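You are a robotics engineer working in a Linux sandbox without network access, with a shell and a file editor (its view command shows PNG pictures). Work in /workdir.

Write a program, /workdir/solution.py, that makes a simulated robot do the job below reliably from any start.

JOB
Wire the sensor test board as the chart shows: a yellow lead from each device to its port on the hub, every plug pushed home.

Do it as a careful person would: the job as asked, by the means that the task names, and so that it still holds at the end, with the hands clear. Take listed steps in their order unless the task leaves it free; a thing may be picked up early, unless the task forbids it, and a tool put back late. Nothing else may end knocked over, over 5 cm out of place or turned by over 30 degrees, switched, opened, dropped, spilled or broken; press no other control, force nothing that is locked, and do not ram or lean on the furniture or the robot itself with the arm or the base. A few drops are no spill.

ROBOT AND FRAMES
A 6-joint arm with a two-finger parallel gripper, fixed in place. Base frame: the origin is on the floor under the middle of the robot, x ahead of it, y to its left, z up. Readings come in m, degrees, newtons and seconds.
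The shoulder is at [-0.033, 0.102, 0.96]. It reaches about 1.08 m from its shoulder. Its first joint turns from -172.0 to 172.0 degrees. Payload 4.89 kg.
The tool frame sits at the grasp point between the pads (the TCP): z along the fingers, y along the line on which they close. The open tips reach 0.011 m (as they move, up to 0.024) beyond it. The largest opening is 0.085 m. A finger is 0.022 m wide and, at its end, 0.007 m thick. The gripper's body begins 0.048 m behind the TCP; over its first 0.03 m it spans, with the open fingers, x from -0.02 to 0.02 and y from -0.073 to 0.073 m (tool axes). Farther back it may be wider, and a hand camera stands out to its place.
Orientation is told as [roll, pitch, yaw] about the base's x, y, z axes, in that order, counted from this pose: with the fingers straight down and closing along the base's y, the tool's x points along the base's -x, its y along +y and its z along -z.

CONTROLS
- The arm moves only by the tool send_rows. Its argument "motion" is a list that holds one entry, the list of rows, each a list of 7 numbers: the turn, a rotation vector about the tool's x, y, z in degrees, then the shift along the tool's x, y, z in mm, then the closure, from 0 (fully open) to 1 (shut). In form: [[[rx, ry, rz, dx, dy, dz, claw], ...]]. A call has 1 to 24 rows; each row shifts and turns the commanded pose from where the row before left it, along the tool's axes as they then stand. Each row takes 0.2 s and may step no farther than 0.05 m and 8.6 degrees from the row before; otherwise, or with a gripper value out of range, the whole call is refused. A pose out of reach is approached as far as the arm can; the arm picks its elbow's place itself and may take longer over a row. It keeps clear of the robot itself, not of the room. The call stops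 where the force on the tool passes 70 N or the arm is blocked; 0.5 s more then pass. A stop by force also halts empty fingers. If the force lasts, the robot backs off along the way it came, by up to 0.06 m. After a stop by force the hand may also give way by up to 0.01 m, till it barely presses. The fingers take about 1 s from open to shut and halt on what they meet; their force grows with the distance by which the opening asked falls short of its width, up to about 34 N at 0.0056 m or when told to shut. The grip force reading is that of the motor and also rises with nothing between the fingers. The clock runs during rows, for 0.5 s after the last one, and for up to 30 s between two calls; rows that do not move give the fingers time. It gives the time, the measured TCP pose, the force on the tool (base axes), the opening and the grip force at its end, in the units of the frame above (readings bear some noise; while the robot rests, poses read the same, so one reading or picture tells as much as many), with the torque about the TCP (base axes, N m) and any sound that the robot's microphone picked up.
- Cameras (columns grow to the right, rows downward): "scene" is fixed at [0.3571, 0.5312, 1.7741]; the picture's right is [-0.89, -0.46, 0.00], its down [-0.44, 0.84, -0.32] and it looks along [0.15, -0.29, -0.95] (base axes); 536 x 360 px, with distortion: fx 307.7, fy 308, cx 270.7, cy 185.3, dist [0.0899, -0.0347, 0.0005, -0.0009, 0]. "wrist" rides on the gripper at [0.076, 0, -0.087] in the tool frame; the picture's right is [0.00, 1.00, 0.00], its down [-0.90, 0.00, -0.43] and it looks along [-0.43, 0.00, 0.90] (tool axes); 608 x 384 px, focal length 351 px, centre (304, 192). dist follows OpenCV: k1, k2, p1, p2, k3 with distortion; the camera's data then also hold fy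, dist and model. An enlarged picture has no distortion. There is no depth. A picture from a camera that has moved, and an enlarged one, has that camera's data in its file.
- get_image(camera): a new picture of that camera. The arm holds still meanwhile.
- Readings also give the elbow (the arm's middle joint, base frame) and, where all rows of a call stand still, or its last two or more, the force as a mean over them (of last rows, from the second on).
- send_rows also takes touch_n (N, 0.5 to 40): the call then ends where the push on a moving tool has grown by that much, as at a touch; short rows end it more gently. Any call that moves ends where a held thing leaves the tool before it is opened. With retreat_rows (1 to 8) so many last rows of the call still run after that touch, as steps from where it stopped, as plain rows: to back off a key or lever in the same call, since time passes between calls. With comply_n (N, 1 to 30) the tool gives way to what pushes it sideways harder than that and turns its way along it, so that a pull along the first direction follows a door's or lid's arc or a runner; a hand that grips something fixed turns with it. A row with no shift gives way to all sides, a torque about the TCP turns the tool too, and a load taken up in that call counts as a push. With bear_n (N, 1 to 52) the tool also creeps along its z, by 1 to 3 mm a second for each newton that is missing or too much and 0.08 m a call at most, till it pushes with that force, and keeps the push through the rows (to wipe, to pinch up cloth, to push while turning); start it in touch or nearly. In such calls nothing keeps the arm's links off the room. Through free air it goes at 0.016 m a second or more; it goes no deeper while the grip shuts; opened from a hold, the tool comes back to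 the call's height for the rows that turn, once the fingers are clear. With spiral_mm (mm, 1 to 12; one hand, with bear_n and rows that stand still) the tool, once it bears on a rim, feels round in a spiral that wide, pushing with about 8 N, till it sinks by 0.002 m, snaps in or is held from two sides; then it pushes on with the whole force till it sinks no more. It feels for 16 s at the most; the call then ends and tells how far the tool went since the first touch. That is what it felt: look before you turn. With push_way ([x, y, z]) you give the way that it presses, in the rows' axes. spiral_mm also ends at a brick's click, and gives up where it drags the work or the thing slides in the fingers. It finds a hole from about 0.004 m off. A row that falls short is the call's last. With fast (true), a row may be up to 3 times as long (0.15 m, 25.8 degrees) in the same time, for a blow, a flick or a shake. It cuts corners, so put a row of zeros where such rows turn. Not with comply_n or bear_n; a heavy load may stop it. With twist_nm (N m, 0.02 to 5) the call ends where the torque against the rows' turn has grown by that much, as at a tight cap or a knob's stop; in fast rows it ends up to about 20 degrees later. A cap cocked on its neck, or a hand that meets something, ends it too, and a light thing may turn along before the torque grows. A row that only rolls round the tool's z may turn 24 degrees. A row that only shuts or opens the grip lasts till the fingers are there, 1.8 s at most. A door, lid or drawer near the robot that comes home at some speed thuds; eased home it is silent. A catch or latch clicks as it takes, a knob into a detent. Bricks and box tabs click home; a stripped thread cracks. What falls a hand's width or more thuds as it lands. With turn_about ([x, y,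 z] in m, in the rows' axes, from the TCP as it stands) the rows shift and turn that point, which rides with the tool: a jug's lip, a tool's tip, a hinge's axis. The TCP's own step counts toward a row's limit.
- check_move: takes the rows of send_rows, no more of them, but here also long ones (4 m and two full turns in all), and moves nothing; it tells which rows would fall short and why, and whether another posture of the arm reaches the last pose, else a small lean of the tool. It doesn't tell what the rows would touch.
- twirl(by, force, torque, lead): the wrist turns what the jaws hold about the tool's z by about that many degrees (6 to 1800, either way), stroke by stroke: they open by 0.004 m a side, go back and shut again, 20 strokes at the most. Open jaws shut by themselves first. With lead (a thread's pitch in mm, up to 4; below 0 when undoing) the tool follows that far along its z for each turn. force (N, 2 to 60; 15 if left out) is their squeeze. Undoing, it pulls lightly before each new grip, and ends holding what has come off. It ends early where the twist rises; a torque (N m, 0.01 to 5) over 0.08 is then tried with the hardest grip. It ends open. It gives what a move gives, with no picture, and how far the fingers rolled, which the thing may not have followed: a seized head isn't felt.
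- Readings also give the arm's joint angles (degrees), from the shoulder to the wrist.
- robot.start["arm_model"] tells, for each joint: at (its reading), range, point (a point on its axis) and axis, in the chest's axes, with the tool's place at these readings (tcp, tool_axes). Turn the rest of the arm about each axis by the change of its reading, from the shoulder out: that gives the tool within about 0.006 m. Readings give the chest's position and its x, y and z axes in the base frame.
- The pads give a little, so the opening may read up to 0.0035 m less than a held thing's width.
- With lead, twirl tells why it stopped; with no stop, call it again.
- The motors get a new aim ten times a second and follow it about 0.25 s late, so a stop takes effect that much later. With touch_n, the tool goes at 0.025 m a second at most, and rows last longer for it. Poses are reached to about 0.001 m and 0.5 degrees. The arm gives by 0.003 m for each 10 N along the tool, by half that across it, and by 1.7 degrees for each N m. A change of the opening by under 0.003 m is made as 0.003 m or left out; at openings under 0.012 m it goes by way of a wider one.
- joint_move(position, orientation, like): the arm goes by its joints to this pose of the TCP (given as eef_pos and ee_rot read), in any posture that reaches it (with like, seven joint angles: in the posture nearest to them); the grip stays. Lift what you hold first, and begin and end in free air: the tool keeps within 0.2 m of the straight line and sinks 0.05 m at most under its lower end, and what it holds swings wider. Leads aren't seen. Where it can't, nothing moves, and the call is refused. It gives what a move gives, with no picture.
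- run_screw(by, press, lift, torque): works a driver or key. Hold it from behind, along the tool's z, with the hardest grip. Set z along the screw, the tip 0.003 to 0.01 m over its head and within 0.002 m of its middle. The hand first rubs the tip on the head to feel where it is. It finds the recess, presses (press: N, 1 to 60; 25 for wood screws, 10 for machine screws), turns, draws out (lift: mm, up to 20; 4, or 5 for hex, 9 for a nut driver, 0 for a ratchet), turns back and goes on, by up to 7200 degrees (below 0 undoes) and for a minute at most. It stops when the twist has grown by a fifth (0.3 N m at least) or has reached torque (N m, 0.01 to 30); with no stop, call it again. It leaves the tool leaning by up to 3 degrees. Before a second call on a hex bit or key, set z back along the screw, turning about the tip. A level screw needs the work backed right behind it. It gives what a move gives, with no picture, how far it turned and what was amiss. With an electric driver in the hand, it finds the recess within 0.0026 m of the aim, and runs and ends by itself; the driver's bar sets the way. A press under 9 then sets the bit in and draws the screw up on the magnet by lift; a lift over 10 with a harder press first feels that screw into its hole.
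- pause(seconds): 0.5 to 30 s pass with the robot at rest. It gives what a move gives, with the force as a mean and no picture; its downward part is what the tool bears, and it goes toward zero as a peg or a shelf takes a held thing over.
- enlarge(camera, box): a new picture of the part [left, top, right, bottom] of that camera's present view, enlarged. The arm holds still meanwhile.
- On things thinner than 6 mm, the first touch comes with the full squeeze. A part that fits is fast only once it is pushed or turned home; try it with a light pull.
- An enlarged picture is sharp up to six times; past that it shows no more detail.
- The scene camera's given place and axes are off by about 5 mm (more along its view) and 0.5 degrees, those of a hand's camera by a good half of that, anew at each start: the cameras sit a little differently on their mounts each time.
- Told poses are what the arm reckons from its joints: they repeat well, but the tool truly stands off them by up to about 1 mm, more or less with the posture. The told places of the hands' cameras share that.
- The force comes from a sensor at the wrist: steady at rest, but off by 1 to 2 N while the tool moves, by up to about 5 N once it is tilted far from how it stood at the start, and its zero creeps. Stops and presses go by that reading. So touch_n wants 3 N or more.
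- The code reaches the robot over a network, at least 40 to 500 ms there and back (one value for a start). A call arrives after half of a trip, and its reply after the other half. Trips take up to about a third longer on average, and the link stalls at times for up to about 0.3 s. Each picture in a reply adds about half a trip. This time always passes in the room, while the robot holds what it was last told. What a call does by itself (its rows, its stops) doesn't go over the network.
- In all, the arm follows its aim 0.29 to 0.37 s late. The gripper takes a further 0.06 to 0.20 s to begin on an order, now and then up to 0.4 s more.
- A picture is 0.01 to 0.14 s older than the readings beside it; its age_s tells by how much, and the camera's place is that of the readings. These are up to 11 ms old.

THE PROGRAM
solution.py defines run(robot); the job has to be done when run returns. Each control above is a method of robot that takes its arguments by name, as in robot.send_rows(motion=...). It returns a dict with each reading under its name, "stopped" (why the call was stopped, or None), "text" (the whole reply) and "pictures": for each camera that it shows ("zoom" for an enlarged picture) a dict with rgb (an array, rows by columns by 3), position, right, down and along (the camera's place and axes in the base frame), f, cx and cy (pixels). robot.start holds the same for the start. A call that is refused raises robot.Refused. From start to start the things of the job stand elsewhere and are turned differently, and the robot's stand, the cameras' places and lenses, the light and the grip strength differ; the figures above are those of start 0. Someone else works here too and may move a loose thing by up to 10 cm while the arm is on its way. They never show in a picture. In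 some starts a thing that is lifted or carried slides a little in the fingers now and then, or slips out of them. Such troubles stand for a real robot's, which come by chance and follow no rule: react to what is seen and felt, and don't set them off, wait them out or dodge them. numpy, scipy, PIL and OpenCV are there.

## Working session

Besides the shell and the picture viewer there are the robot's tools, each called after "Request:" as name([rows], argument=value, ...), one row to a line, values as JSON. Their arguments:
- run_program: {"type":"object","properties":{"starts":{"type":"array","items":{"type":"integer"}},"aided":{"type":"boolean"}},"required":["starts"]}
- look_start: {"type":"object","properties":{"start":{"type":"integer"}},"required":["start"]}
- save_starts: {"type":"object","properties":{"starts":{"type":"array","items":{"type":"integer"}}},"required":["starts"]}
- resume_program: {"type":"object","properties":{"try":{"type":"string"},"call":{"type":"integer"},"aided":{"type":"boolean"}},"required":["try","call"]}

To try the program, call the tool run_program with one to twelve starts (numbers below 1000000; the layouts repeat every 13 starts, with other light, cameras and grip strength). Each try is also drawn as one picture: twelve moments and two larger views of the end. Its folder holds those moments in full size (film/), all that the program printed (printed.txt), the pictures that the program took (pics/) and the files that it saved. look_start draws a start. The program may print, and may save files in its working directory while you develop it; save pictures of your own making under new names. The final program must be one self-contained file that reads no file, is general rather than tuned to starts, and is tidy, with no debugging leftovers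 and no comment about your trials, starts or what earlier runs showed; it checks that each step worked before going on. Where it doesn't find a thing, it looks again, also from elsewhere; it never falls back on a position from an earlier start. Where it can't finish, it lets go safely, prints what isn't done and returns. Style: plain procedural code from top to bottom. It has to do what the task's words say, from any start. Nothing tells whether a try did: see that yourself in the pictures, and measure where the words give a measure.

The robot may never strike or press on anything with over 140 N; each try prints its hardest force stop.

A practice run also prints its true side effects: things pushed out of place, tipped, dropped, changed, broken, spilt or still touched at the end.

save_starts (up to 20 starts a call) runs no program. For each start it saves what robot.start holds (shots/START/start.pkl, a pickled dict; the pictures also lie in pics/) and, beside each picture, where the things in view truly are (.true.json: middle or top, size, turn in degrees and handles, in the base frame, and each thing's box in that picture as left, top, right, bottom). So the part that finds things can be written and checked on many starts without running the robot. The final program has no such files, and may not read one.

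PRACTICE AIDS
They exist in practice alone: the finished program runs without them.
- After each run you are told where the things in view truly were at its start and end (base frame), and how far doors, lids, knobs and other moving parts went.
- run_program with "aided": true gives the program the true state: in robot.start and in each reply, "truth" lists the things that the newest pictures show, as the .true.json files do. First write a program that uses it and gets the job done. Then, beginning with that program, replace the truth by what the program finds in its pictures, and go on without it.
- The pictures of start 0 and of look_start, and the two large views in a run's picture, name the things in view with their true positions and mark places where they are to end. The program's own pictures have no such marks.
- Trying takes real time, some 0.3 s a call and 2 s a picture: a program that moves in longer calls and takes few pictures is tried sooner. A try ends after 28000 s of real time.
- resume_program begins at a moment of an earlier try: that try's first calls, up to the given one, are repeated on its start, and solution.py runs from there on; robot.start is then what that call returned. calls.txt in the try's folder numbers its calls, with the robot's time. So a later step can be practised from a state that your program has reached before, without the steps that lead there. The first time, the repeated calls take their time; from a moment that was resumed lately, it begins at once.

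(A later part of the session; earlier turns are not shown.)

View /workdir/v/m.png

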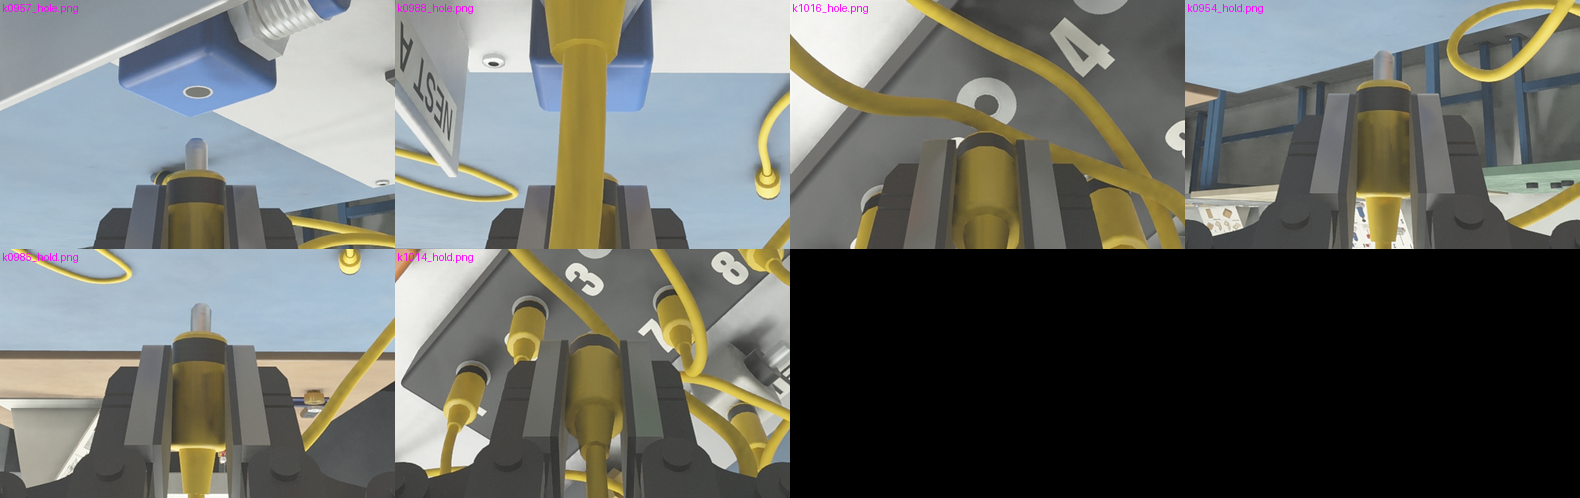

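```bash
cd /workdir && wc -l src/*.py && cat build.py && cat src/a_base.py src/b_move.py
```

```text
   83 src/a_base.py
   46 src/b_move.py
  147 src/b_plan.py
  251 src/c_see.py
  155 src/d_plug.py
  183 src/e_plan.py
  413 src/f_grip.py
  185 src/g_job.py
   61 src/z_drop.py
   42 src/z_main.py
    9 src/z_probe.py
   25 src/z_test1.py
   22 src/z_test2.py
   23 src/z_test3.py
   40 src/zz_debug.py
 1685 total
import sys,glob,re
main=sys.argv[1]
parts=sorted(glob.glob('/workdir/src/[a-y]_*.py'))
s=''.join(open(p).read() for p in parts)+open('/workdir/src/'+main).read()
if 'final' in sys.argv:
    s=''.join(l for l in s.splitlines(True) if not re.match(r'\s*(log|log_truth|keep|dump|snap)\(',l)).rstrip()+'\n'
else:
    s+=open('/workdir/src/zz_debug.py').read()
open('/workdir/solution.py','w').write(s)
"""Wire the sensor test board: one yellow lead from each device to its port on the hub."""
from contextlib import suppress
from itertools import combinations, product
from types import SimpleNamespace

import cv2
import numpy as np
from scipy import ndimage
from scipy.optimize import least_squares, linear_sum_assignment
from scipy.spatial.transform import Rotation

UP = np.array([0.0, 0.0, 1.0])

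# The board, in its own frame: x to the back, y to the left, origin amid the hub at socket level.
PORTS = {n + 1: (0.022 if n < 4 else -0.022, 0.066 - 0.044 * (n % 4)) for n in range(8)}
DEVICES = {"NEST A": (0.09, 0.135), "NEST B": (0.09, 0.045), "BELT": (0.09, -0.045),
           "READY": (0.09, -0.135), "AIR": (-0.09, 0.11), "GATE": (-0.09, 0.0),
           "CLAMP": (-0.09, -0.11)}
SOCKETS = {**PORTS, **DEVICES}
SOCKET_HEIGHT, SEAT = 0.0382, -0.0012
PLATE_HEIGHT = 0.004

# The chart: its size, its lean, the hub drawing on it and the colours that stand for the devices.
CHART_SIZE = (0.42, 0.30)
CHART_LEAN = np.radians(30)
DRAWING_AT = (0.139, 0.138)
DRAWING_SIZE = (0.129, 0.078)
COLOURS = {"NEST A": (0.25, 0.48, 0.92), "NEST B": (1.05, 0.58, 0.2), "BELT": (0.98, 0.25, 0.28),
           "READY": (0.27, 0.76, 0.4), "AIR": (0.66, 0.68, 0.72), "GATE": (1.08, 1.08, 1.08),
           "CLAMP": (0.56, 0.31, 0.76), None: (0.28, 0.28, 0.3)}

# A plug, along its axis from the face that meets the socket.
PIN, BAND, BODY, TAIL = 0.009, (0.0025, 0.0071), 0.0273, 0.039
RADIUS = 0.0071
STROKE = 0.003
EDGES = (0.0022, 0.0082, 0.028)
DIPS = np.radians([-50, -25, 0, 25, 50, 70, 89])

# The hand.
LENS = np.array([0.0765, 0.0, -0.0868])
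LENS_AXES = np.array([[0, 1, 0], [-0.9028, 0, -0.4301], [-0.4301, 0, 0.9028]]).T
FINGER_TIP, FINGER_HALF = 0.0235, 0.011
PICTURE = (608, 384)
JAWS = 0.026
HOVER = 0.085
TRIES = 10

S = SimpleNamespace()


class Trouble(Exception):
    """A step did not work."""


# ---------------------------------------------------------------- geometry

def unit(v):
    v = np.asarray(v, float)
    return v / np.maximum(np.linalg.norm(v, axis=-1, keepdims=True), 1e-12)


def spin(angle):
    c, s = np.cos(angle), np.sin(angle)
    return np.array([[c, -s, 0], [s, c, 0], [0, 0, 1]])


def attitude(yaw, pitch, roll=0.0):
    """Tool axes as columns; a positive pitch lifts the camera's side of the hand."""
    return Rotation.from_euler("xyz", [roll, pitch, yaw], degrees=True).as_matrix() * [-1, 1, -1]


def on_board(x, y, z=0.0):
    return S.origin + spin(S.yaw) @ [x, y, z]


def to_board(points):
    return (np.asarray(points) - S.origin) @ spin(S.yaw)


def socket_at(name):
    return on_board(*SOCKETS[name])


# ---------------------------------------------------------------- moving

def note(reply):
    """Take over the readings of a reply, and keep what was heard."""
    S.reply = reply
    S.at = np.array(reply["eef_pos"], float)
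    roll, pitch, yaw = reply["ee_rot"]
    S.axes = attitude(yaw, pitch, roll)
    S.heard += str(reply.get("heard") or "")
    log("HEARD", reply["heard"]) if reply.get("heard") and reply["heard"] != "snap" else None
    S.popped |= "pop" in str(reply.get("heard"))
    S.halt = reply["stopped"] or ("out of reach" if "out of reach" in reply["text"] else "")
    if S.halt:
        S.aim = (S.at, S.axes)


def glide(poses, step=0.035, turn=8.0, **options):
    """Go through the poses on straight lines; tells whether the end was reached."""
    rows = []
    at, axes = S.aim
    for goal, goal_axes in poses:
        twist = Rotation.from_matrix(axes.T @ goal_axes).as_rotvec()
        n = int(np.ceil(max(np.linalg.norm(goal - at) / step, np.degrees(np.linalg.norm(twist)) / turn, 1e-6)))
        for k in range(n):
            now = axes @ Rotation.from_rotvec(twist * k / n).as_matrix()
            rows.append([float(v) for v in (*np.degrees(twist / n), *((goal - at) @ now * 1000 / n), S.claw)])
        at, axes = goal, goal_axes
    calls = -(-len(rows) // 24)
    for part in np.array_split(np.array(rows), calls):
        note(S.robot.send_rows(motion=[part.tolist()], **options))
        if S.halt:
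            log("STOPPED", S.halt[:70], S.reply["contact_force"]) if options.get("touch_n", 0) < 10 or "reach" in S.halt else None
            return False
    S.aim = (at, axes)
    return True


def set_grip(width):
    S.claw = float(np.clip(1 - width / 0.085, 0, 1))
    note(S.robot.send_rows(motion=[[[0, 0, 0, 0, 0, 0, S.claw]]]))


def holding():
    return S.claw == 1 and 0.009 < S.reply["grip_width"] < 0.0175
```

```bash
cd /workdir && cat src/f_grip.py src/g_job.py src/z_main.py
```

```text
# ---------------------------------------------------------------- gripping and plugging in

def take(plug, pose, start=0 * UP):
    """Grip a plug with the tool in the given pose, coming down at an offset from there, and lift it a little."""
    at, axes = pose
    face, way = (plug.face - at) @ axes, plug.way @ axes
    log("grip slant", round(np.degrees(np.arctan2(way[0], way[2]))), np.round(angles_of(axes, at)), np.round(to_board(plug.face), 3), np.round(plug.way, 2))
    back = unit(UP - 0.6 * axes[:, 2])
    travel(at + start + 0.035 * back, axes, headroom=0.14)
    for gap in (0.012, 0.0):
        close = fit_plug([look(plug.middle, 0.09)], plug.face, plug.way)
        log("recheck", close and (round(close.score, 2), np.round((close.middle - plug.middle) * 1000, 1)))
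        if close is None or close.score < 0.45 or np.linalg.norm(close.middle - plug.middle) > 0.006:
            S.shunned.append(plug.middle)
            raise Trouble("the plug is no longer where it was seen")
        if close.score > 0.6:
            at, plug = at + close.middle - plug.middle, close
        glide([(at + start + (gap + 0.003) * back, axes), (at + start + gap * back, axes)], step=0.008)
    if start.any():
        glide([(at, axes)], step=0.004, touch_n=8)
    set_grip(0)
    log("closed", S.reply["grip_width"], S.reply["grip_force"], S.reply["contact_force"])
    S.stray = plug.middle
    if holding():
        S.held = (face * [1, 0, 1], way)
        S.resting = [p for p in S.resting if not alike(p, plug, 0.008)]
        if in_open(plug):
            glide([(at + 0.03 * UP, axes)], step=0.012)
        elif not glide([(at + 0.13 * UP, axes)], step=0.004, touch_n=5) and holding():
            glide([(at + 0.004 * UP, axes)], step=0.004, touch_n=8)
            release()
            S.shunned.append(plug.middle)
            raise Trouble("another cord is caught with the plug")
    if not holding():
        raise Trouble("the plug was missed")


def held_upright():
    return abs(S.held[1][0]) < 0.3


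def measure_hold(pushed):
    """Find how the held plug sits between the fingers, from the edges of its band and body."""
    face, way = S.held
    view = look(S.at + S.axes @ (face - 0.01 * way), 0.1)
    slant = np.arctan2(way[0], way[2])
    # Seen from behind, a slide looks like a shift to the side, and the shift is the likelier one.
    spread = (0.0008, 0.002, 0.14 if pushed else 0.05) if held_upright() else (0.004, 0.0012, 0.14)
    changes = np.array(list(product(*(np.linspace(-3, 3, n) for n in (81, 13, 25)))))
    slide, side, turn = (changes * spread).T[..., None]
    ways = np.hstack([np.sin(slant + turn), 0 * turn, np.cos(slant + turn)])
    faces = face + 0.015 * (ways - way) + slide * way + side * np.cross([0, 1, 0], way)
    fronts = np.cross([0, 1, 0], ways) * np.sign(np.cross([0, 1, 0], way) @ (LENS - face))
    arc = np.radians(np.linspace(-50, 50, 7))[:, None]
    rim = 0.007 * (np.cos(arc) * fronts[:, None] + np.sin(arc) * [0, 1, 0])
    pixels_per_mm = view.f / 130
    red = cv2.GaussianBlur(np.log(view.rgb[..., 0] + 8), (0, 0), 0.35 * pixels_per_mm)
    rise = np.gradient(red, axis=0) * pixels_per_mm * (-1 if (way @ LENS_AXES)[1] > 0 else 1)
    steps = [sample(rise, project(view, view.tool_at + ((faces - s * ways)[:, None] + rim) @ view.tool_axes.T), 0).mean(-1)
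             for s in EDGES]
    band = np.minimum(-steps[0], 1) + np.minimum(steps[1], 1)
    score = band + np.minimum(np.abs(steps[2]), 0.5) - 0.03 * dot(changes, changes)
    k = score.argmax()
    log("hold", np.round([slide[k, 0] * 1000, side[k, 0] * 1000, np.degrees(turn[k, 0])], 1), np.round([v[k] for v in steps], 2))
    keep("hold", (view, S.held, (faces[k], ways[k])))
    if min(-steps[0][k], steps[1][k]) > 0.18:
        S.held = (faces[k], ways[k])


def see_socket(name):
    """The socket's place as the camera shows it now, or as surveyed if its hole does not stand out."""
    view = look(socket_at(name) + 0.01 * UP, 0.1)
    step = 0.0002
    grid = plane_grid(socket_at(name), np.eye(3)[0], np.eye(3)[1], (0.0075, 0.0075), step)
    patch = plane_grid(np.zeros(3), np.eye(3)[0], np.eye(3)[1], (0.0055, 0.0055), step)
    hole = np.clip((np.linalg.norm(patch, axis=-1) - 0.0031) / 0.0005 + 0.5, 0, 1)
    score, place = best_match(flatten(view, view.rgb.mean(2), grid), hole)
    log("hole", round(score, 2), np.round((grid[place] - socket_at(name)) * 1000, 1))
    keep("hole", view)
    return grid[place] if score > 0.8 and np.linalg.norm(grid[place] - socket_at(name)) < 0.0013 else socket_at(name)


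def pose_over(place, hold, axes):
    """The tool pose, turned like the given axes, that has a plug upright with its face at the place."""
    places, turns = poses_for(place, -UP, hold, range(0, 360, 2))
    k = dot(turns[:, :, 1], axes[:, 1]).argmax()
    return places[k], turns[k]


def sweep(at, axes, attempt):
    """Circle the pin just over its socket, to shed the cords under the plug and push away those near the hole."""
    middle = at + (PIN + 0.002) * UP
    angles = 2.4 * attempt + (-1) ** attempt * np.radians(np.arange(0, 451, 30))
    for radius in (0.012, 0.009, 0.006):
        circle = middle + radius * direction(angles, 0)
        if np.isfinite(strain(circle, np.array([axes] * len(circle)), 0.016)).all():
            glide([(circle[0] + 0.007 * UP, axes)], step=0.008)
            glide([(circle[0] - 0.005 * UP, axes)], step=0.0015, touch_n=4)
            rise = (S.at[2] + 0.002 - middle[2]) * UP
            glide([(place + rise, axes) for place in (circle[0], *circle, middle)], step=0.007)
            log("NOTE swept", radius, np.round(rise[2] * 1000, 1))
            return


def feel_length(height):
    """The pin stood beside the hole with the tool this far above its aim: that tells how far the plug sticks out."""
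    excess = height - PIN + SEAT
    if held_upright() and 0.002 < abs(excess) < 0.012:
        log("NOTE length", round(excess * 1000, 1))
        S.held = (S.held[0] + excess * S.held[1], S.held[1])


def probe(at, axes, clear):
    """Go over to a pose at a clear height above it and sink to a touch; gives the height that is left."""
    clear = np.clip(clear, 0.015, 0.025)
    glide([(np.array([*S.at[:2], at[2] + clear + 0.001]), axes), (at + clear * UP, axes)], step=0.006)
    glide([(at - 0.008 * UP, axes)], step=0.002, touch_n=10)
    return S.at[2] - at[2]


def find_hole(at, axes):
    """Lower the pin where it should enter, then round that place, until it sinks in; gives how far off, or None."""
    frame = np.array([unit(np.cross(UP, axes[:, 1])), unit(axes[:, 1] * [1, 1, 0])])
    shifts = 0.0028 * np.array([(0, 0), (1, 0), (-1, 0), (0, 1), (0, -1), (2, 0), (-2, 0)]) @ frame
    heights = []
    for shift in shifts:
        heights.append(probe(at + shift, axes, heights[-1] + 0.004 if heights else 0))
        log("touch" if heights[-1] < 0.0075 and not shift.any() else "NOTE probe", len(heights), np.round((S.at - at) * 1000, 1), S.heard)
        if heights[-1] < 0.0075:
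            return np.linalg.norm(shift)
    level = sorted(heights)[2]
    feel_length(level)
    if min(heights) > level - 0.0033:
        return None
    shift = shifts[np.argmin(heights)]
    probe(at + shift, axes, level + 0.004)
    log("NOTE deepest", np.round((S.at - at) * 1000, 1))
    return np.linalg.norm(shift)


def press(depth, force, stroke):
    """Push down on a plug; tells whether it snapped in after a full stroke, which a cord under it would cut short."""
    S.heard, start = "", S.at[2]
    glide([(S.at - depth * UP, S.axes)], step=0.002, touch_n=force)
    log("NOTE short" if start - S.at[2] <= stroke and "snap" in S.heard else "stroke", force, round((start - S.at[2]) * 1000, 1), S.heard)
    return "snap" in S.heard and start - S.at[2] > stroke


def push_home(name, at, axes, attempt):
    """Push the held plug into the socket below it; tells whether it is home."""
    S.heard, stroke = "", STROKE if attempt < 6 else -STROKE
    shift = find_hole(at, axes)
    if shift is not None:
        home = "snap" in S.heard or press(0.015, 22, stroke)
        log("pushed", np.round((S.at - at) * 1000, 1), S.heard or "NOSNAP")
        if "snap" in S.heard:
            return home
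    height = S.at[2] - at[2]
    if not (attempt % 3 == 2 or shift is not None and shift < 0.003 and height < 0.0047):
        return False
    if pin_caught():
        return press_shoulder(name, stroke)
    if shift is not None:
        feel_length(height + 0.001)
    return False


def pin_caught():
    """Whether the held plug's pin is in a hole: it then resists a small move to either side."""
    at, axes = S.at + 0.0005 * UP, S.axes
    pushes = []
    for side in (1, -1):
        glide([(at + side * 0.003 * axes[:, 1], axes)] * 3)
        pushes.append(S.reply["contact_force"] @ axes[:, 1])
    glide([(at, axes)])
    log("NOTE caught", np.round(pushes, 1))
    return pushes[1] - pushes[0] > 10.5


def release():
    """Ease off and open the fingers a little."""
    glide([(S.at + 0.0005 * UP, S.axes)])
    set_grip(JAWS)
    S.held = None


def duck(side):
    """Slip out from under a cord: dip the side of the hand on which it lies, and back away from there."""
    tilted = Rotation.from_rotvec(0.5 * np.cross(UP, side)).as_matrix() @ S.axes
    poses = [(S.at - 0.02 * UP, S.axes), (S.at - 0.05 * side - 0.01 * UP, tilted), (S.at - 0.1 * side, tilted)]
    if all(np.isfinite(strain(*pose, JAWS)) for pose in poses):
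        glide(poses, step=0.004, turn=2.0, touch_n=4.5)
        log("NOTE ducked", np.round(side, 2), S.halt[:30])


def withdraw():
    """Draw the open fingers back from a plug and up, without pulling on a cord that lies over the hand."""
    back, rest = -S.axes[:, 2], np.array(S.reply["ft_torque"])
    path = [S.at + 0.02 * back + 0.01 * UP, S.at + 0.05 * back + 0.07 * UP]
    for _ in range(4):
        top = np.array([*path[-1][:2], max(path[-1][2], S.table + 0.2)])
        if glide([(place, S.axes) for place in (*path, top)], step=0.004, touch_n=5) or "reach" in S.halt:
            return
        log("NOTE hooked", np.round(to_board(S.at), 3), S.reply["contact_force"], S.reply["ft_torque"], rest)
        duck(unit(np.cross(S.reply["ft_torque"] - rest, UP) + 1e-6 * S.axes[:, 0] * [1, 1, 0]))
        path = [S.at]


def grip_from_behind(name, rise=0.0):
    """Bring the open fingers upright over a plug that stands in this socket, and shut them."""
    at, axes = pose_over(socket_at(name) + (SEAT + rise) * UP, upright(), S.axes)
    glide([(at + 0.003 * UP, axes), (at, axes)], step=0.01, turn=5.0)
    set_grip(0)
    log("regrip", S.reply["grip_width"], S.reply["contact_force"])


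def press_shoulder(name, stroke):
    """Let a half-inserted plug find its own line, and push on its shoulder; if it is not home then, grip it again."""
    release()
    grip_from_behind(name, 0.027)
    home = press(0.02, 28, stroke)
    log("SHOULDER", S.heard, np.round(S.at[2] - S.origin[2], 4))
    if not home:
        release()
        grip_from_behind(name, 0.003)
        if not holding():
            raise Trouble("the plug fell out of its socket")
        S.held = upright()
    return home


def plug_in(name, toward):
    """Push the held plug home and open the fingers; each further try has the hand turned another way."""
    tried = []
    for attempt in range(9):
        places, turns, cost = insertions(S.held, name, toward)
        cost += sum(np.clip(turns[:, :, 1] @ closing - 0.7, 0, 1) * 4 for closing in tried)
        if not np.isfinite(cost.min()):
            raise Trouble("the plug cannot be brought to its socket as it is held")
        at, axes = places[cost.argmin()], turns[cost.argmin()]
        log("insert", name, round(cost.min(), 2), np.round(angles_of(axes, at)))
        travel(at + HOVER * UP, axes, headroom=0.12)
        measure_hold(attempt > 0)
        at, axes = pose_over(socket_at(name) + SEAT * UP, S.held, axes)
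        glide([(at + 0.028 * UP, axes), (at + 0.025 * UP, axes)], step=0.016)
        if S.halt or not holding():
            raise Trouble("the plug did not get to its socket")
        at, axes = pose_over(see_socket(name) + SEAT * UP, S.held, axes)
        if attempt:
            sweep(at, axes, attempt)
            keep("swept", look(socket_at(name) + 0.01 * UP, 0.1))
        if push_home(name, at, axes, attempt):
            S.seated.append(name)
            release()
            return
        snap("failed")
        tried.append(axes[:, 1])
        glide([(S.at + 0.02 * UP, S.axes)], step=0.005)
    raise Trouble("the plug did not go home")


def pull_out(name):
    """With the fingers open round a seated plug or just above it: grip it from behind and pull it out."""
    grip_from_behind(name)
    if not holding() or S.reply["grip_width"] > 0.0155:
        raise Trouble("the seated plug was not gripped cleanly")
    S.heard, others_popped = "", S.popped
    glide([(S.at + 0.018 * UP, S.axes)], step=0.003, touch_n=35)
    log("pulled", S.heard, S.halt[:40])
    if "pop" not in S.heard and S.halt:
        raise Trouble("the plug did not come out")
    S.seated.remove(name)
    S.held, S.popped = upright(), others_popped


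def lift_lead():
    """Raise the held plug, from another side where its lead catches; tells whether the lead came clear."""
    for k in range(6):
        inward = unit((S.chest - S.at) * [1, 1, 0])
        tops = np.array([[*S.at[:2], S.table + height] + shift * inward
                         for height in (0.45, 0.4, 0.35, 0.3, 0.2) for shift in (0, 0.05, 0.1, 0.15)])
        top = tops[arm_at(tops + 0.04 * UP, np.array([S.axes] * len(tops)))[2].argmax()]
        first = np.array([*S.at[:2], max(S.at[2], S.table + 0.15)])
        clear = glide([(first, S.axes), (top, S.axes)], step=0.004, touch_n=5 + 0.3 * k)
        if not holding():
            raise Trouble("the plug slipped out of the fingers")
        if clear or "out of reach" in S.halt:
            return True
        lower = np.array([*S.at[:2], max(S.at[2] - 0.05, min(S.at[2], S.table + 0.15))])
        glide([(lower, S.axes)], step=0.01)
        if lower[2] > S.table + 0.14:
            glide([(lower + 0.05 * direction(2.4 * k, 0), S.axes)], step=0.004, touch_n=4)
    return False


def lay_out(name, port, spot):
    """Lift the whole lead and trail its free plug over the spot, in line with the port, on the way to a socket."""
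    at, axes, cost = insertions(S.held, name, spot)
    inward = unit((socket_at(port) - spot) * [1, 1, 0])
    over = at - socket_at(name) + spot - 0.05 * cord_side(S.held, axes) - (0.02 if name == port else 0.06) * inward
    path = [over + 0.32 * UP, over + 0.25 * UP, over + 0.08 * inward + 0.225 * UP]
    k = (cost + 10 * sum(~arm_at(places, axes)[2] for places in path)).argmin()
    crosses_board = to_board(S.at)[1] * np.sign(to_board(spot)[1]) < 0.15
    travel(path[0][k], axes[k], headroom=0.42 if crosses_board else 0.34)
    note(S.robot.pause(seconds=1.5))
    glide([(places[k], axes[k]) for places in path[1:]] + [(at[k] + HOVER * UP, axes[k])], step=0.02)
    S.stray = spot
    if not holding():
        raise Trouble("the plug slipped out of the fingers")


def put_down(choices):
    """Lay the held plug flat at the best of the given places, and let go."""
    options = []
    now = S.axes @ S.held[1]
    for plug in choices:
        at, axes = poses_for(plug.face + 0.001 * UP, plug.way, S.held, (0, 180))
        cost = strain(at, axes, JAWS, slack=0.003) + 0.4 * (2 - axes[:, :, 1] @ S.axes[:, 1] - plug.way @ now)
        if np.isfinite(cost.min()):
            cost += 2 * crowding(plug) + 2 * np.linalg.norm(plug.face - S.at) + awkwardness(plug) + sum(
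                np.exp(-np.linalg.norm(plug.face - tried) / 0.02) for tried in S.landings)
            options.append((cost.min(), at[cost.argmin()], axes[cost.argmin()], plug))
    if not options:
        raise Trouble("there is no place to lay the plug")
    cost, at, axes, plug = min(options, key=lambda option: option[0])
    log("PUT DOWN", round(cost, 2), np.round(to_board(plug.face), 3), np.round(plug.way, 2))
    travel(at + 0.02 * UP, axes, headroom=0.06)
    glide([(at, axes)], step=0.004, touch_n=5)
    release()
    withdraw()
    S.stray = plug.middle
    S.landings.append(plug.face)
    return plug


def drag_aside(plug, others):
    """Draw a plug that lies against something aside by its cord; gives it as it should lie then, or None."""
    side = 0.035 * unit(np.cross(UP, plug.way))
    shift = max((side, -side), key=lambda s: room_at(plug.middle + np.outer([0.4, 1], s) + 0.015 * UP, others).min())
    for back, depth, turn in product(np.arange(0.048, 0.09, 0.008), (0.01, 0.005), (0, 180)):
        cord = plug.face - back * plug.way
        floor = lying(cord, plug.way).face[2] - RADIUS
        at = np.array([*cord[:2], max(cord[2] - depth, floor + 0.0005) + FINGER_TIP])
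        axes = attitude(heading_yaw(plug.way) + turn, 0)
        if np.isfinite(strain(np.array([at, at + shift + 0.005 * UP]), np.array([axes] * 2), JAWS, others, 0.001)).all():
            log("NOTE drag", back, depth, turn, np.round(shift, 3))
            travel(at + 0.04 * UP, axes, headroom=0.14)
            glide([(at, axes)], step=0.004, touch_n=6)
            set_grip(0)
            log("NOTE cord", S.reply["grip_width"])
            glide([(S.at + 0.008 * UP, axes), (S.at + shift + 0.008 * UP, axes)], step=0.004, touch_n=6)
            release()
            withdraw()
            S.stray = plug.middle + shift
            return SimpleNamespace(middle=plug.middle + shift, way=plug.way, views=0)
    return None


def beside_board(side):
    """Places for a loose lead's plug next to the board."""
    return [lying(on_board(x, side * y), spin(S.yaw) @ direction(np.radians(heading * side), 0))
            for x, y, heading in product((-0.07, -0.02, 0.03, 0.08), (0.22, 0.26), (-40, -65, -90))]


def round_socket(name, side):
    """Places on one side of the board for the free plug of a lead that is in this socket."""
    ways = direction(np.radians(np.arange(0, 360, 12)), 0)
    places = [lying(socket_at(name) + 0.215 * way + TAIL * spin(turn) @ way, spin(turn) @ way)
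              for way in ways for turn in (0, 0.45, -0.45, 0.9, -0.9)]
    return [p for p in places if abs(to_board(p.face)[0]) < 0.12 and side * to_board(p.face)[1] > 0.16]


def fresh(plug):
    """Whether the plug has given trouble less than twice where it lies."""
    return sum(np.linalg.norm(plug.middle - place) < 0.012 for place in S.shunned) < 2


def confirm(plugs, within=0.02):
    """The first of the plugs that a close look bears out and the others round it, or None."""
    for plug in filter(fresh, plugs):
        seen = inspect(plug.middle, heading_yaw(plug.way), 0.2)
        sure = [p for p in seen if p.score > 0.72 or plug.views > 1 and p.score + plug.score > 1.3 and alike(p, plug, 0.003)]
        nearest = min(sure, key=lambda p: np.linalg.norm(p.middle - plug.middle), default=None)
        if nearest and np.linalg.norm(nearest.middle - plug.middle) < within:
            return nearest, [p for p in seen if p is not nearest and p.score > 0.65]
        if not sure and plug.views > 1 and plug.score > 0.78:
            return plug, []
        S.shunned += [plug.middle] * 2
    return None


def pick_up(plug, others, name, toward, places):
    """Grip a plug so that it can go into the socket; one that lies badly is first moved to one of the places."""
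    for _ in range(4):
        pose = plan_grip(plug, others, name, toward)[1]
        if pose:
            return take(plug, pose)
        pose, start = plan_grip(plug, others)[1], 0 * UP
        if pose is None:
            pose, start = slide_in(plug, others)
        if pose:
            take(plug, pose, start)
        moved = put_down(places) if pose else drag_aside(plug, others)
        if moved is None:
            break
        found = confirm([moved], 0.08)
        if not found:
            raise Trouble("the plug is not where it was put")
        plug, others = found
    S.shunned += [plug.middle] * 2
    raise Trouble("the plug cannot be gripped where it lies")


# ---------------------------------------------------------------- the job

def half_wired():
    return [device for device, port in S.pairs.items() if (device in S.seated) != (port in S.seated)]


def unfinished():
    return [device for device in DEVICES if device not in S.seated or S.pairs[device] not in S.seated]


def over_board(side):
    return [on_board(x, side * y) for y in (0.1, -0.1) for x in (-0.06, 0.08)]


def search(places, doubt):
    """Look at the places in turn for a plug whose doubt is under 1; gives it and the others round it, or None."""
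    for place in places:
        plugs = inspect(np.array([*place[:2], S.table + 0.015]), -80 * np.sign(to_board(place)[1]), 0.4, 0.32)
        found = confirm(sorted((p for p in plugs if doubt(p) < 1), key=lambda p: doubt(p) - 2 * p.score))
        if found:
            return found
    return None


def take_lead(first, port, side):
    """Grip a loose lead by a plug, a dropped lead before a fresh one; gives the spot for its other plug."""
    found = None
    if S.stray is not None or S.fallen:
        places = [on_board(0, side * 0.22) if S.stray is None else S.stray, *over_board(side)]
        found = search(places, lambda p: rested(p) + 0.5 * (not in_open(p)))
    S.fallen = False
    plugs = take_stock(side)
    spot = landing(port, side)

    def cost(plug):
        grip = plan_grip(plug, [p for p in plugs if p is not plug], first, spot)[0]
        return min(grip, 5) + 8 * np.linalg.norm(plug.face - spot) + 10 * max(0.8 - plug.score, 0)

    found = found or confirm(sorted(plugs, key=cost))
    if not found:
        plugs = take_stock(-side)
        found = confirm(sorted(plugs, key=cost))
    table = [on_board(x, side * y) for y in (0.3, -0.3, 0.45, -0.45) for x in (-0.07, 0.15)]
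    found = found or search(over_board(side) + table, lambda p: 0.5 * (not in_open(p)))
    if not found:
        S.shunned.clear()
        raise Trouble("no loose lead was found")
    plug, others = found
    pick_up(plug, others, first, spot, beside_board(np.sign(to_board(plug.face)[1])))
    if S.setbacks and not lift_lead():
        raise Trouble("the lead is caught")
    return spot


def take_back(name):
    """Pull a half-wired lead out by the plug in this socket, and lift it clear of the others."""
    at, axes = poses_for(socket_at(name) + SEAT * UP, -UP, upright(), range(0, 360, 10))
    heading = spin(S.yaw) @ direction(np.pi / 2 + 1.1 * S.setbacks, 0)
    k = (strain(at, axes, JAWS) + strain(at + 0.3 * UP, axes, JAWS).clip(0, 2) + 3 * (axes[:, :, 1] @ heading) ** 2).argmin()
    travel(at[k] + HOVER * UP, axes[k], headroom=0.14)
    if not glide([(at[k] + 0.003 * UP, axes[k])], step=0.005, touch_n=10):
        raise Trouble("the fingers did not get down to the seated plug")
    pull_out(name)
    if not lift_lead():
        plug_in(name, S.landings[-1])
        S.stray = S.landings[-1]
        raise Trouble("the lead is caught")


def finish_lead(device, port):
    """Find the free plug of the lead that is in the port, and push it into the device."""
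    def doubt(plug):
        out = (plug.face - socket_at(port)) * [1, 1, 0]
        if rested(plug) or np.linalg.norm(out) > 0.345 or len(half_wired()) > 1 and not in_open(plug):
            return np.inf
        untied = 0.7 * (not tethered(plug, views)) if in_open(plug) else 0.1
        return untied + 1 - unit(plug.way * [1, 1, 0]) @ unit(out)

    side = np.sign(to_board(S.stray)[1])
    views, plugs = scan_side(side)
    places = [S.stray, on_board(0.1, 0.22 * side), on_board(-0.1, 0.22 * side)]
    found = search(places, doubt) or search(places + over_board(side), lambda p: doubt(p) / 2.11)
    snap("lying")
    if not found:
        S.stray = None
        raise Trouble("the lead's free plug was not found")
    S.resting += [p for p in plugs if np.linalg.norm(p.middle - found[0].middle) > 0.012]
    pick_up(*found, device, socket_at(port), round_socket(port, side))
    plug_in(device, socket_at(port))
    withdraw()
    snap("done")


def empty_sockets(yaws, pitch):
    """Those of the sockets thought to be filled in which no plug shows, as seen from three sides."""
    shares = []
    for yaw in yaws:
        travel(*vantage(S.origin + 0.02 * UP, np.degrees(S.yaw) + yaw, pitch, 0.44, 135)[0])
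        view = look(S.origin + 0.02 * UP, 0.52)
        keep("check", view)
        row = []
        for name in S.seated:
            front = unit((view.at - socket_at(name)) * [1, 1, 0])
            rim = RADIUS * np.array([spin(angle) @ front for angle in (-0.6, 0, 0.6)])
            points = socket_at(name) + rim + np.array([0.014, 0.019, 0.024])[:, None, None] * UP
            row.append(sample(view.yellow, project(view, points)).mean())
        shares.append(row)
    log("check", S.seated, np.round(np.array(shares, float) * 9).astype(int).tolist())
    return [name for name, seen in zip(S.seated, np.transpose(shares)) if np.sum(seen < 0.5) >= 2]


def check_plugs():
    """Strike the plugs that have come out from the list; if one was heard to, look twice for it."""
    empty = empty_sockets((0, 85, -85), 8)
    if S.popped and not empty:
        empty = empty_sockets((-45, 45, 120), -12)
    for name in empty:
        print(f"The plug in socket {name} has come out")
    S.seated, S.popped = [name for name in S.seated if name not in empty], False
    S.fallen |= any({device, port} & set(empty) and not {device, port} & set(S.seated) for device, port in S.pairs.items())


def let_go():
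    """After trouble: set down what the hand still holds beside the hub, open it and rise."""
    if S.held and S.reply["grip_width"] > 0.0015:
        side = 1 if to_board(S.at if S.stray is None else S.stray)[1] > 0 else -1
        S.stray = on_board(0, side * 0.2, -SOCKET_HEIGHT)
        at, axes = poses_for(S.stray + 0.03 * UP, -UP, S.held, range(0, 360, 10))
        cost = np.minimum(strain(at, axes, JAWS), 9) - axes[:, :, 1] @ S.axes[:, 1]
        glide(route((at[cost.argmin()], axes[cost.argmin()]), 0.12), step=0.005, turn=3.0, touch_n=7)
        glide([(np.array([*S.at[:2], at[cost.argmin(), 2] - 0.025]), S.axes)], step=0.004, touch_n=4)
    release()
    withdraw()


def wire(device, port):
    """Bring the lead of a device on from where it stands: first into the port, then into the device."""
    side = np.sign(PORTS[port][1] if abs(PORTS[port][1]) > 0.04 else DEVICES[device][1] or PORTS[port][1])
    if port not in S.seated or S.stray is None:
        first = port
        if device in S.seated or port in S.seated:
            spot = landing(port, side)
            take_back(device if device in S.seated else port)
        else:
            # Among other leads only an upright hand keeps clear, so the grip is changed in the device's socket.
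            first = port if len(S.seated) < 6 else device
            spot = take_lead(first, port, side)
        lay_out(first, port, spot)
        plug_in(first, spot)
        if first != port:
            pull_out(first)
            plug_in(port, spot)
        withdraw()
    finish_lead(device, port)


def connect(device, port):
    """Wire one device, with fresh tries after trouble."""
    S.landings, S.shunned, S.stray = [], [], None
    for attempt in range(TRIES):
        S.attempt = attempt
        log("=====", device)
        dump(f"S{S.reply['time_s']:04.0f}.pkl")
        try:
            wire(device, port)
            return
        except Trouble as trouble:
            print(f"{device}: {trouble}")
            log("TROUBLE", trouble)
            snap("trouble")
            S.setbacks += 1
            let_go()
        if S.popped:
            check_plugs()
        if attempt % 4 == 3 and port in S.seated:
            S.stray = None


def turn_of(device):
    """Sort key: outer ports come first, and of these and of the rest those that another lead will lie over."""
    port = S.pairs[device]
    over = [rod_distance(socket_at(port), socket_at(other), socket_at(S.pairs[other])) for other in DEVICES if other != device]
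    return abs(PORTS[port][1]) < 0.04, min(over)


def work():
    """Wire the devices in turn: a lead that is half in comes first, one that would not go in comes last."""
    failures = dict.fromkeys(DEVICES, 0)
    for _ in range(16):
        todo = [device for device in unfinished() if failures[device] < 2]
        if not todo:
            return
        device = min(todo, key=lambda d: (failures[d], d not in half_wired(), turn_of(d)))
        connect(device, S.pairs[device])
        failures[device] += device in unfinished()
        if S.popped or not unfinished():
            check_plugs()


def run(robot):
    S.robot, S.chest, S.focal = robot, np.array(robot.start["chest position"]), robot.start["pictures"]["wrist"]["f"]
    S.table, S.origin, S.chart, S.pairs = S.chest[2] - 0.22, None, None, {}
    S.mount, S.balance = np.zeros(6), np.ones(3)
    S.claw, S.held, S.heard, S.popped = 0.0, None, "", False
    S.seated, S.sides, S.resting, S.stray, S.fallen = [], {}, [], None, False
    S.setbacks, S.attempt = 0, 0
    note(robot.start)
    S.aim = (S.at, S.axes)
    try:
        survey_board()
        S.pairs = read_chart()
        log("board", np.round(S.origin, 3), round(np.degrees(S.yaw)), S.pairs)
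        set_grip(JAWS)
        take_stock(-1)
        work()
    except (Trouble, robot.Refused) as trouble:
        print("Stopped:", trouble)
        S.aim = (S.at, S.axes)
        with suppress(robot.Refused):
            let_go()
    for device in unfinished():
        print("Not done: the lead of", device)
    log("SEATED", len(S.seated))
    dump("Send.pkl")
    log_truth()
```

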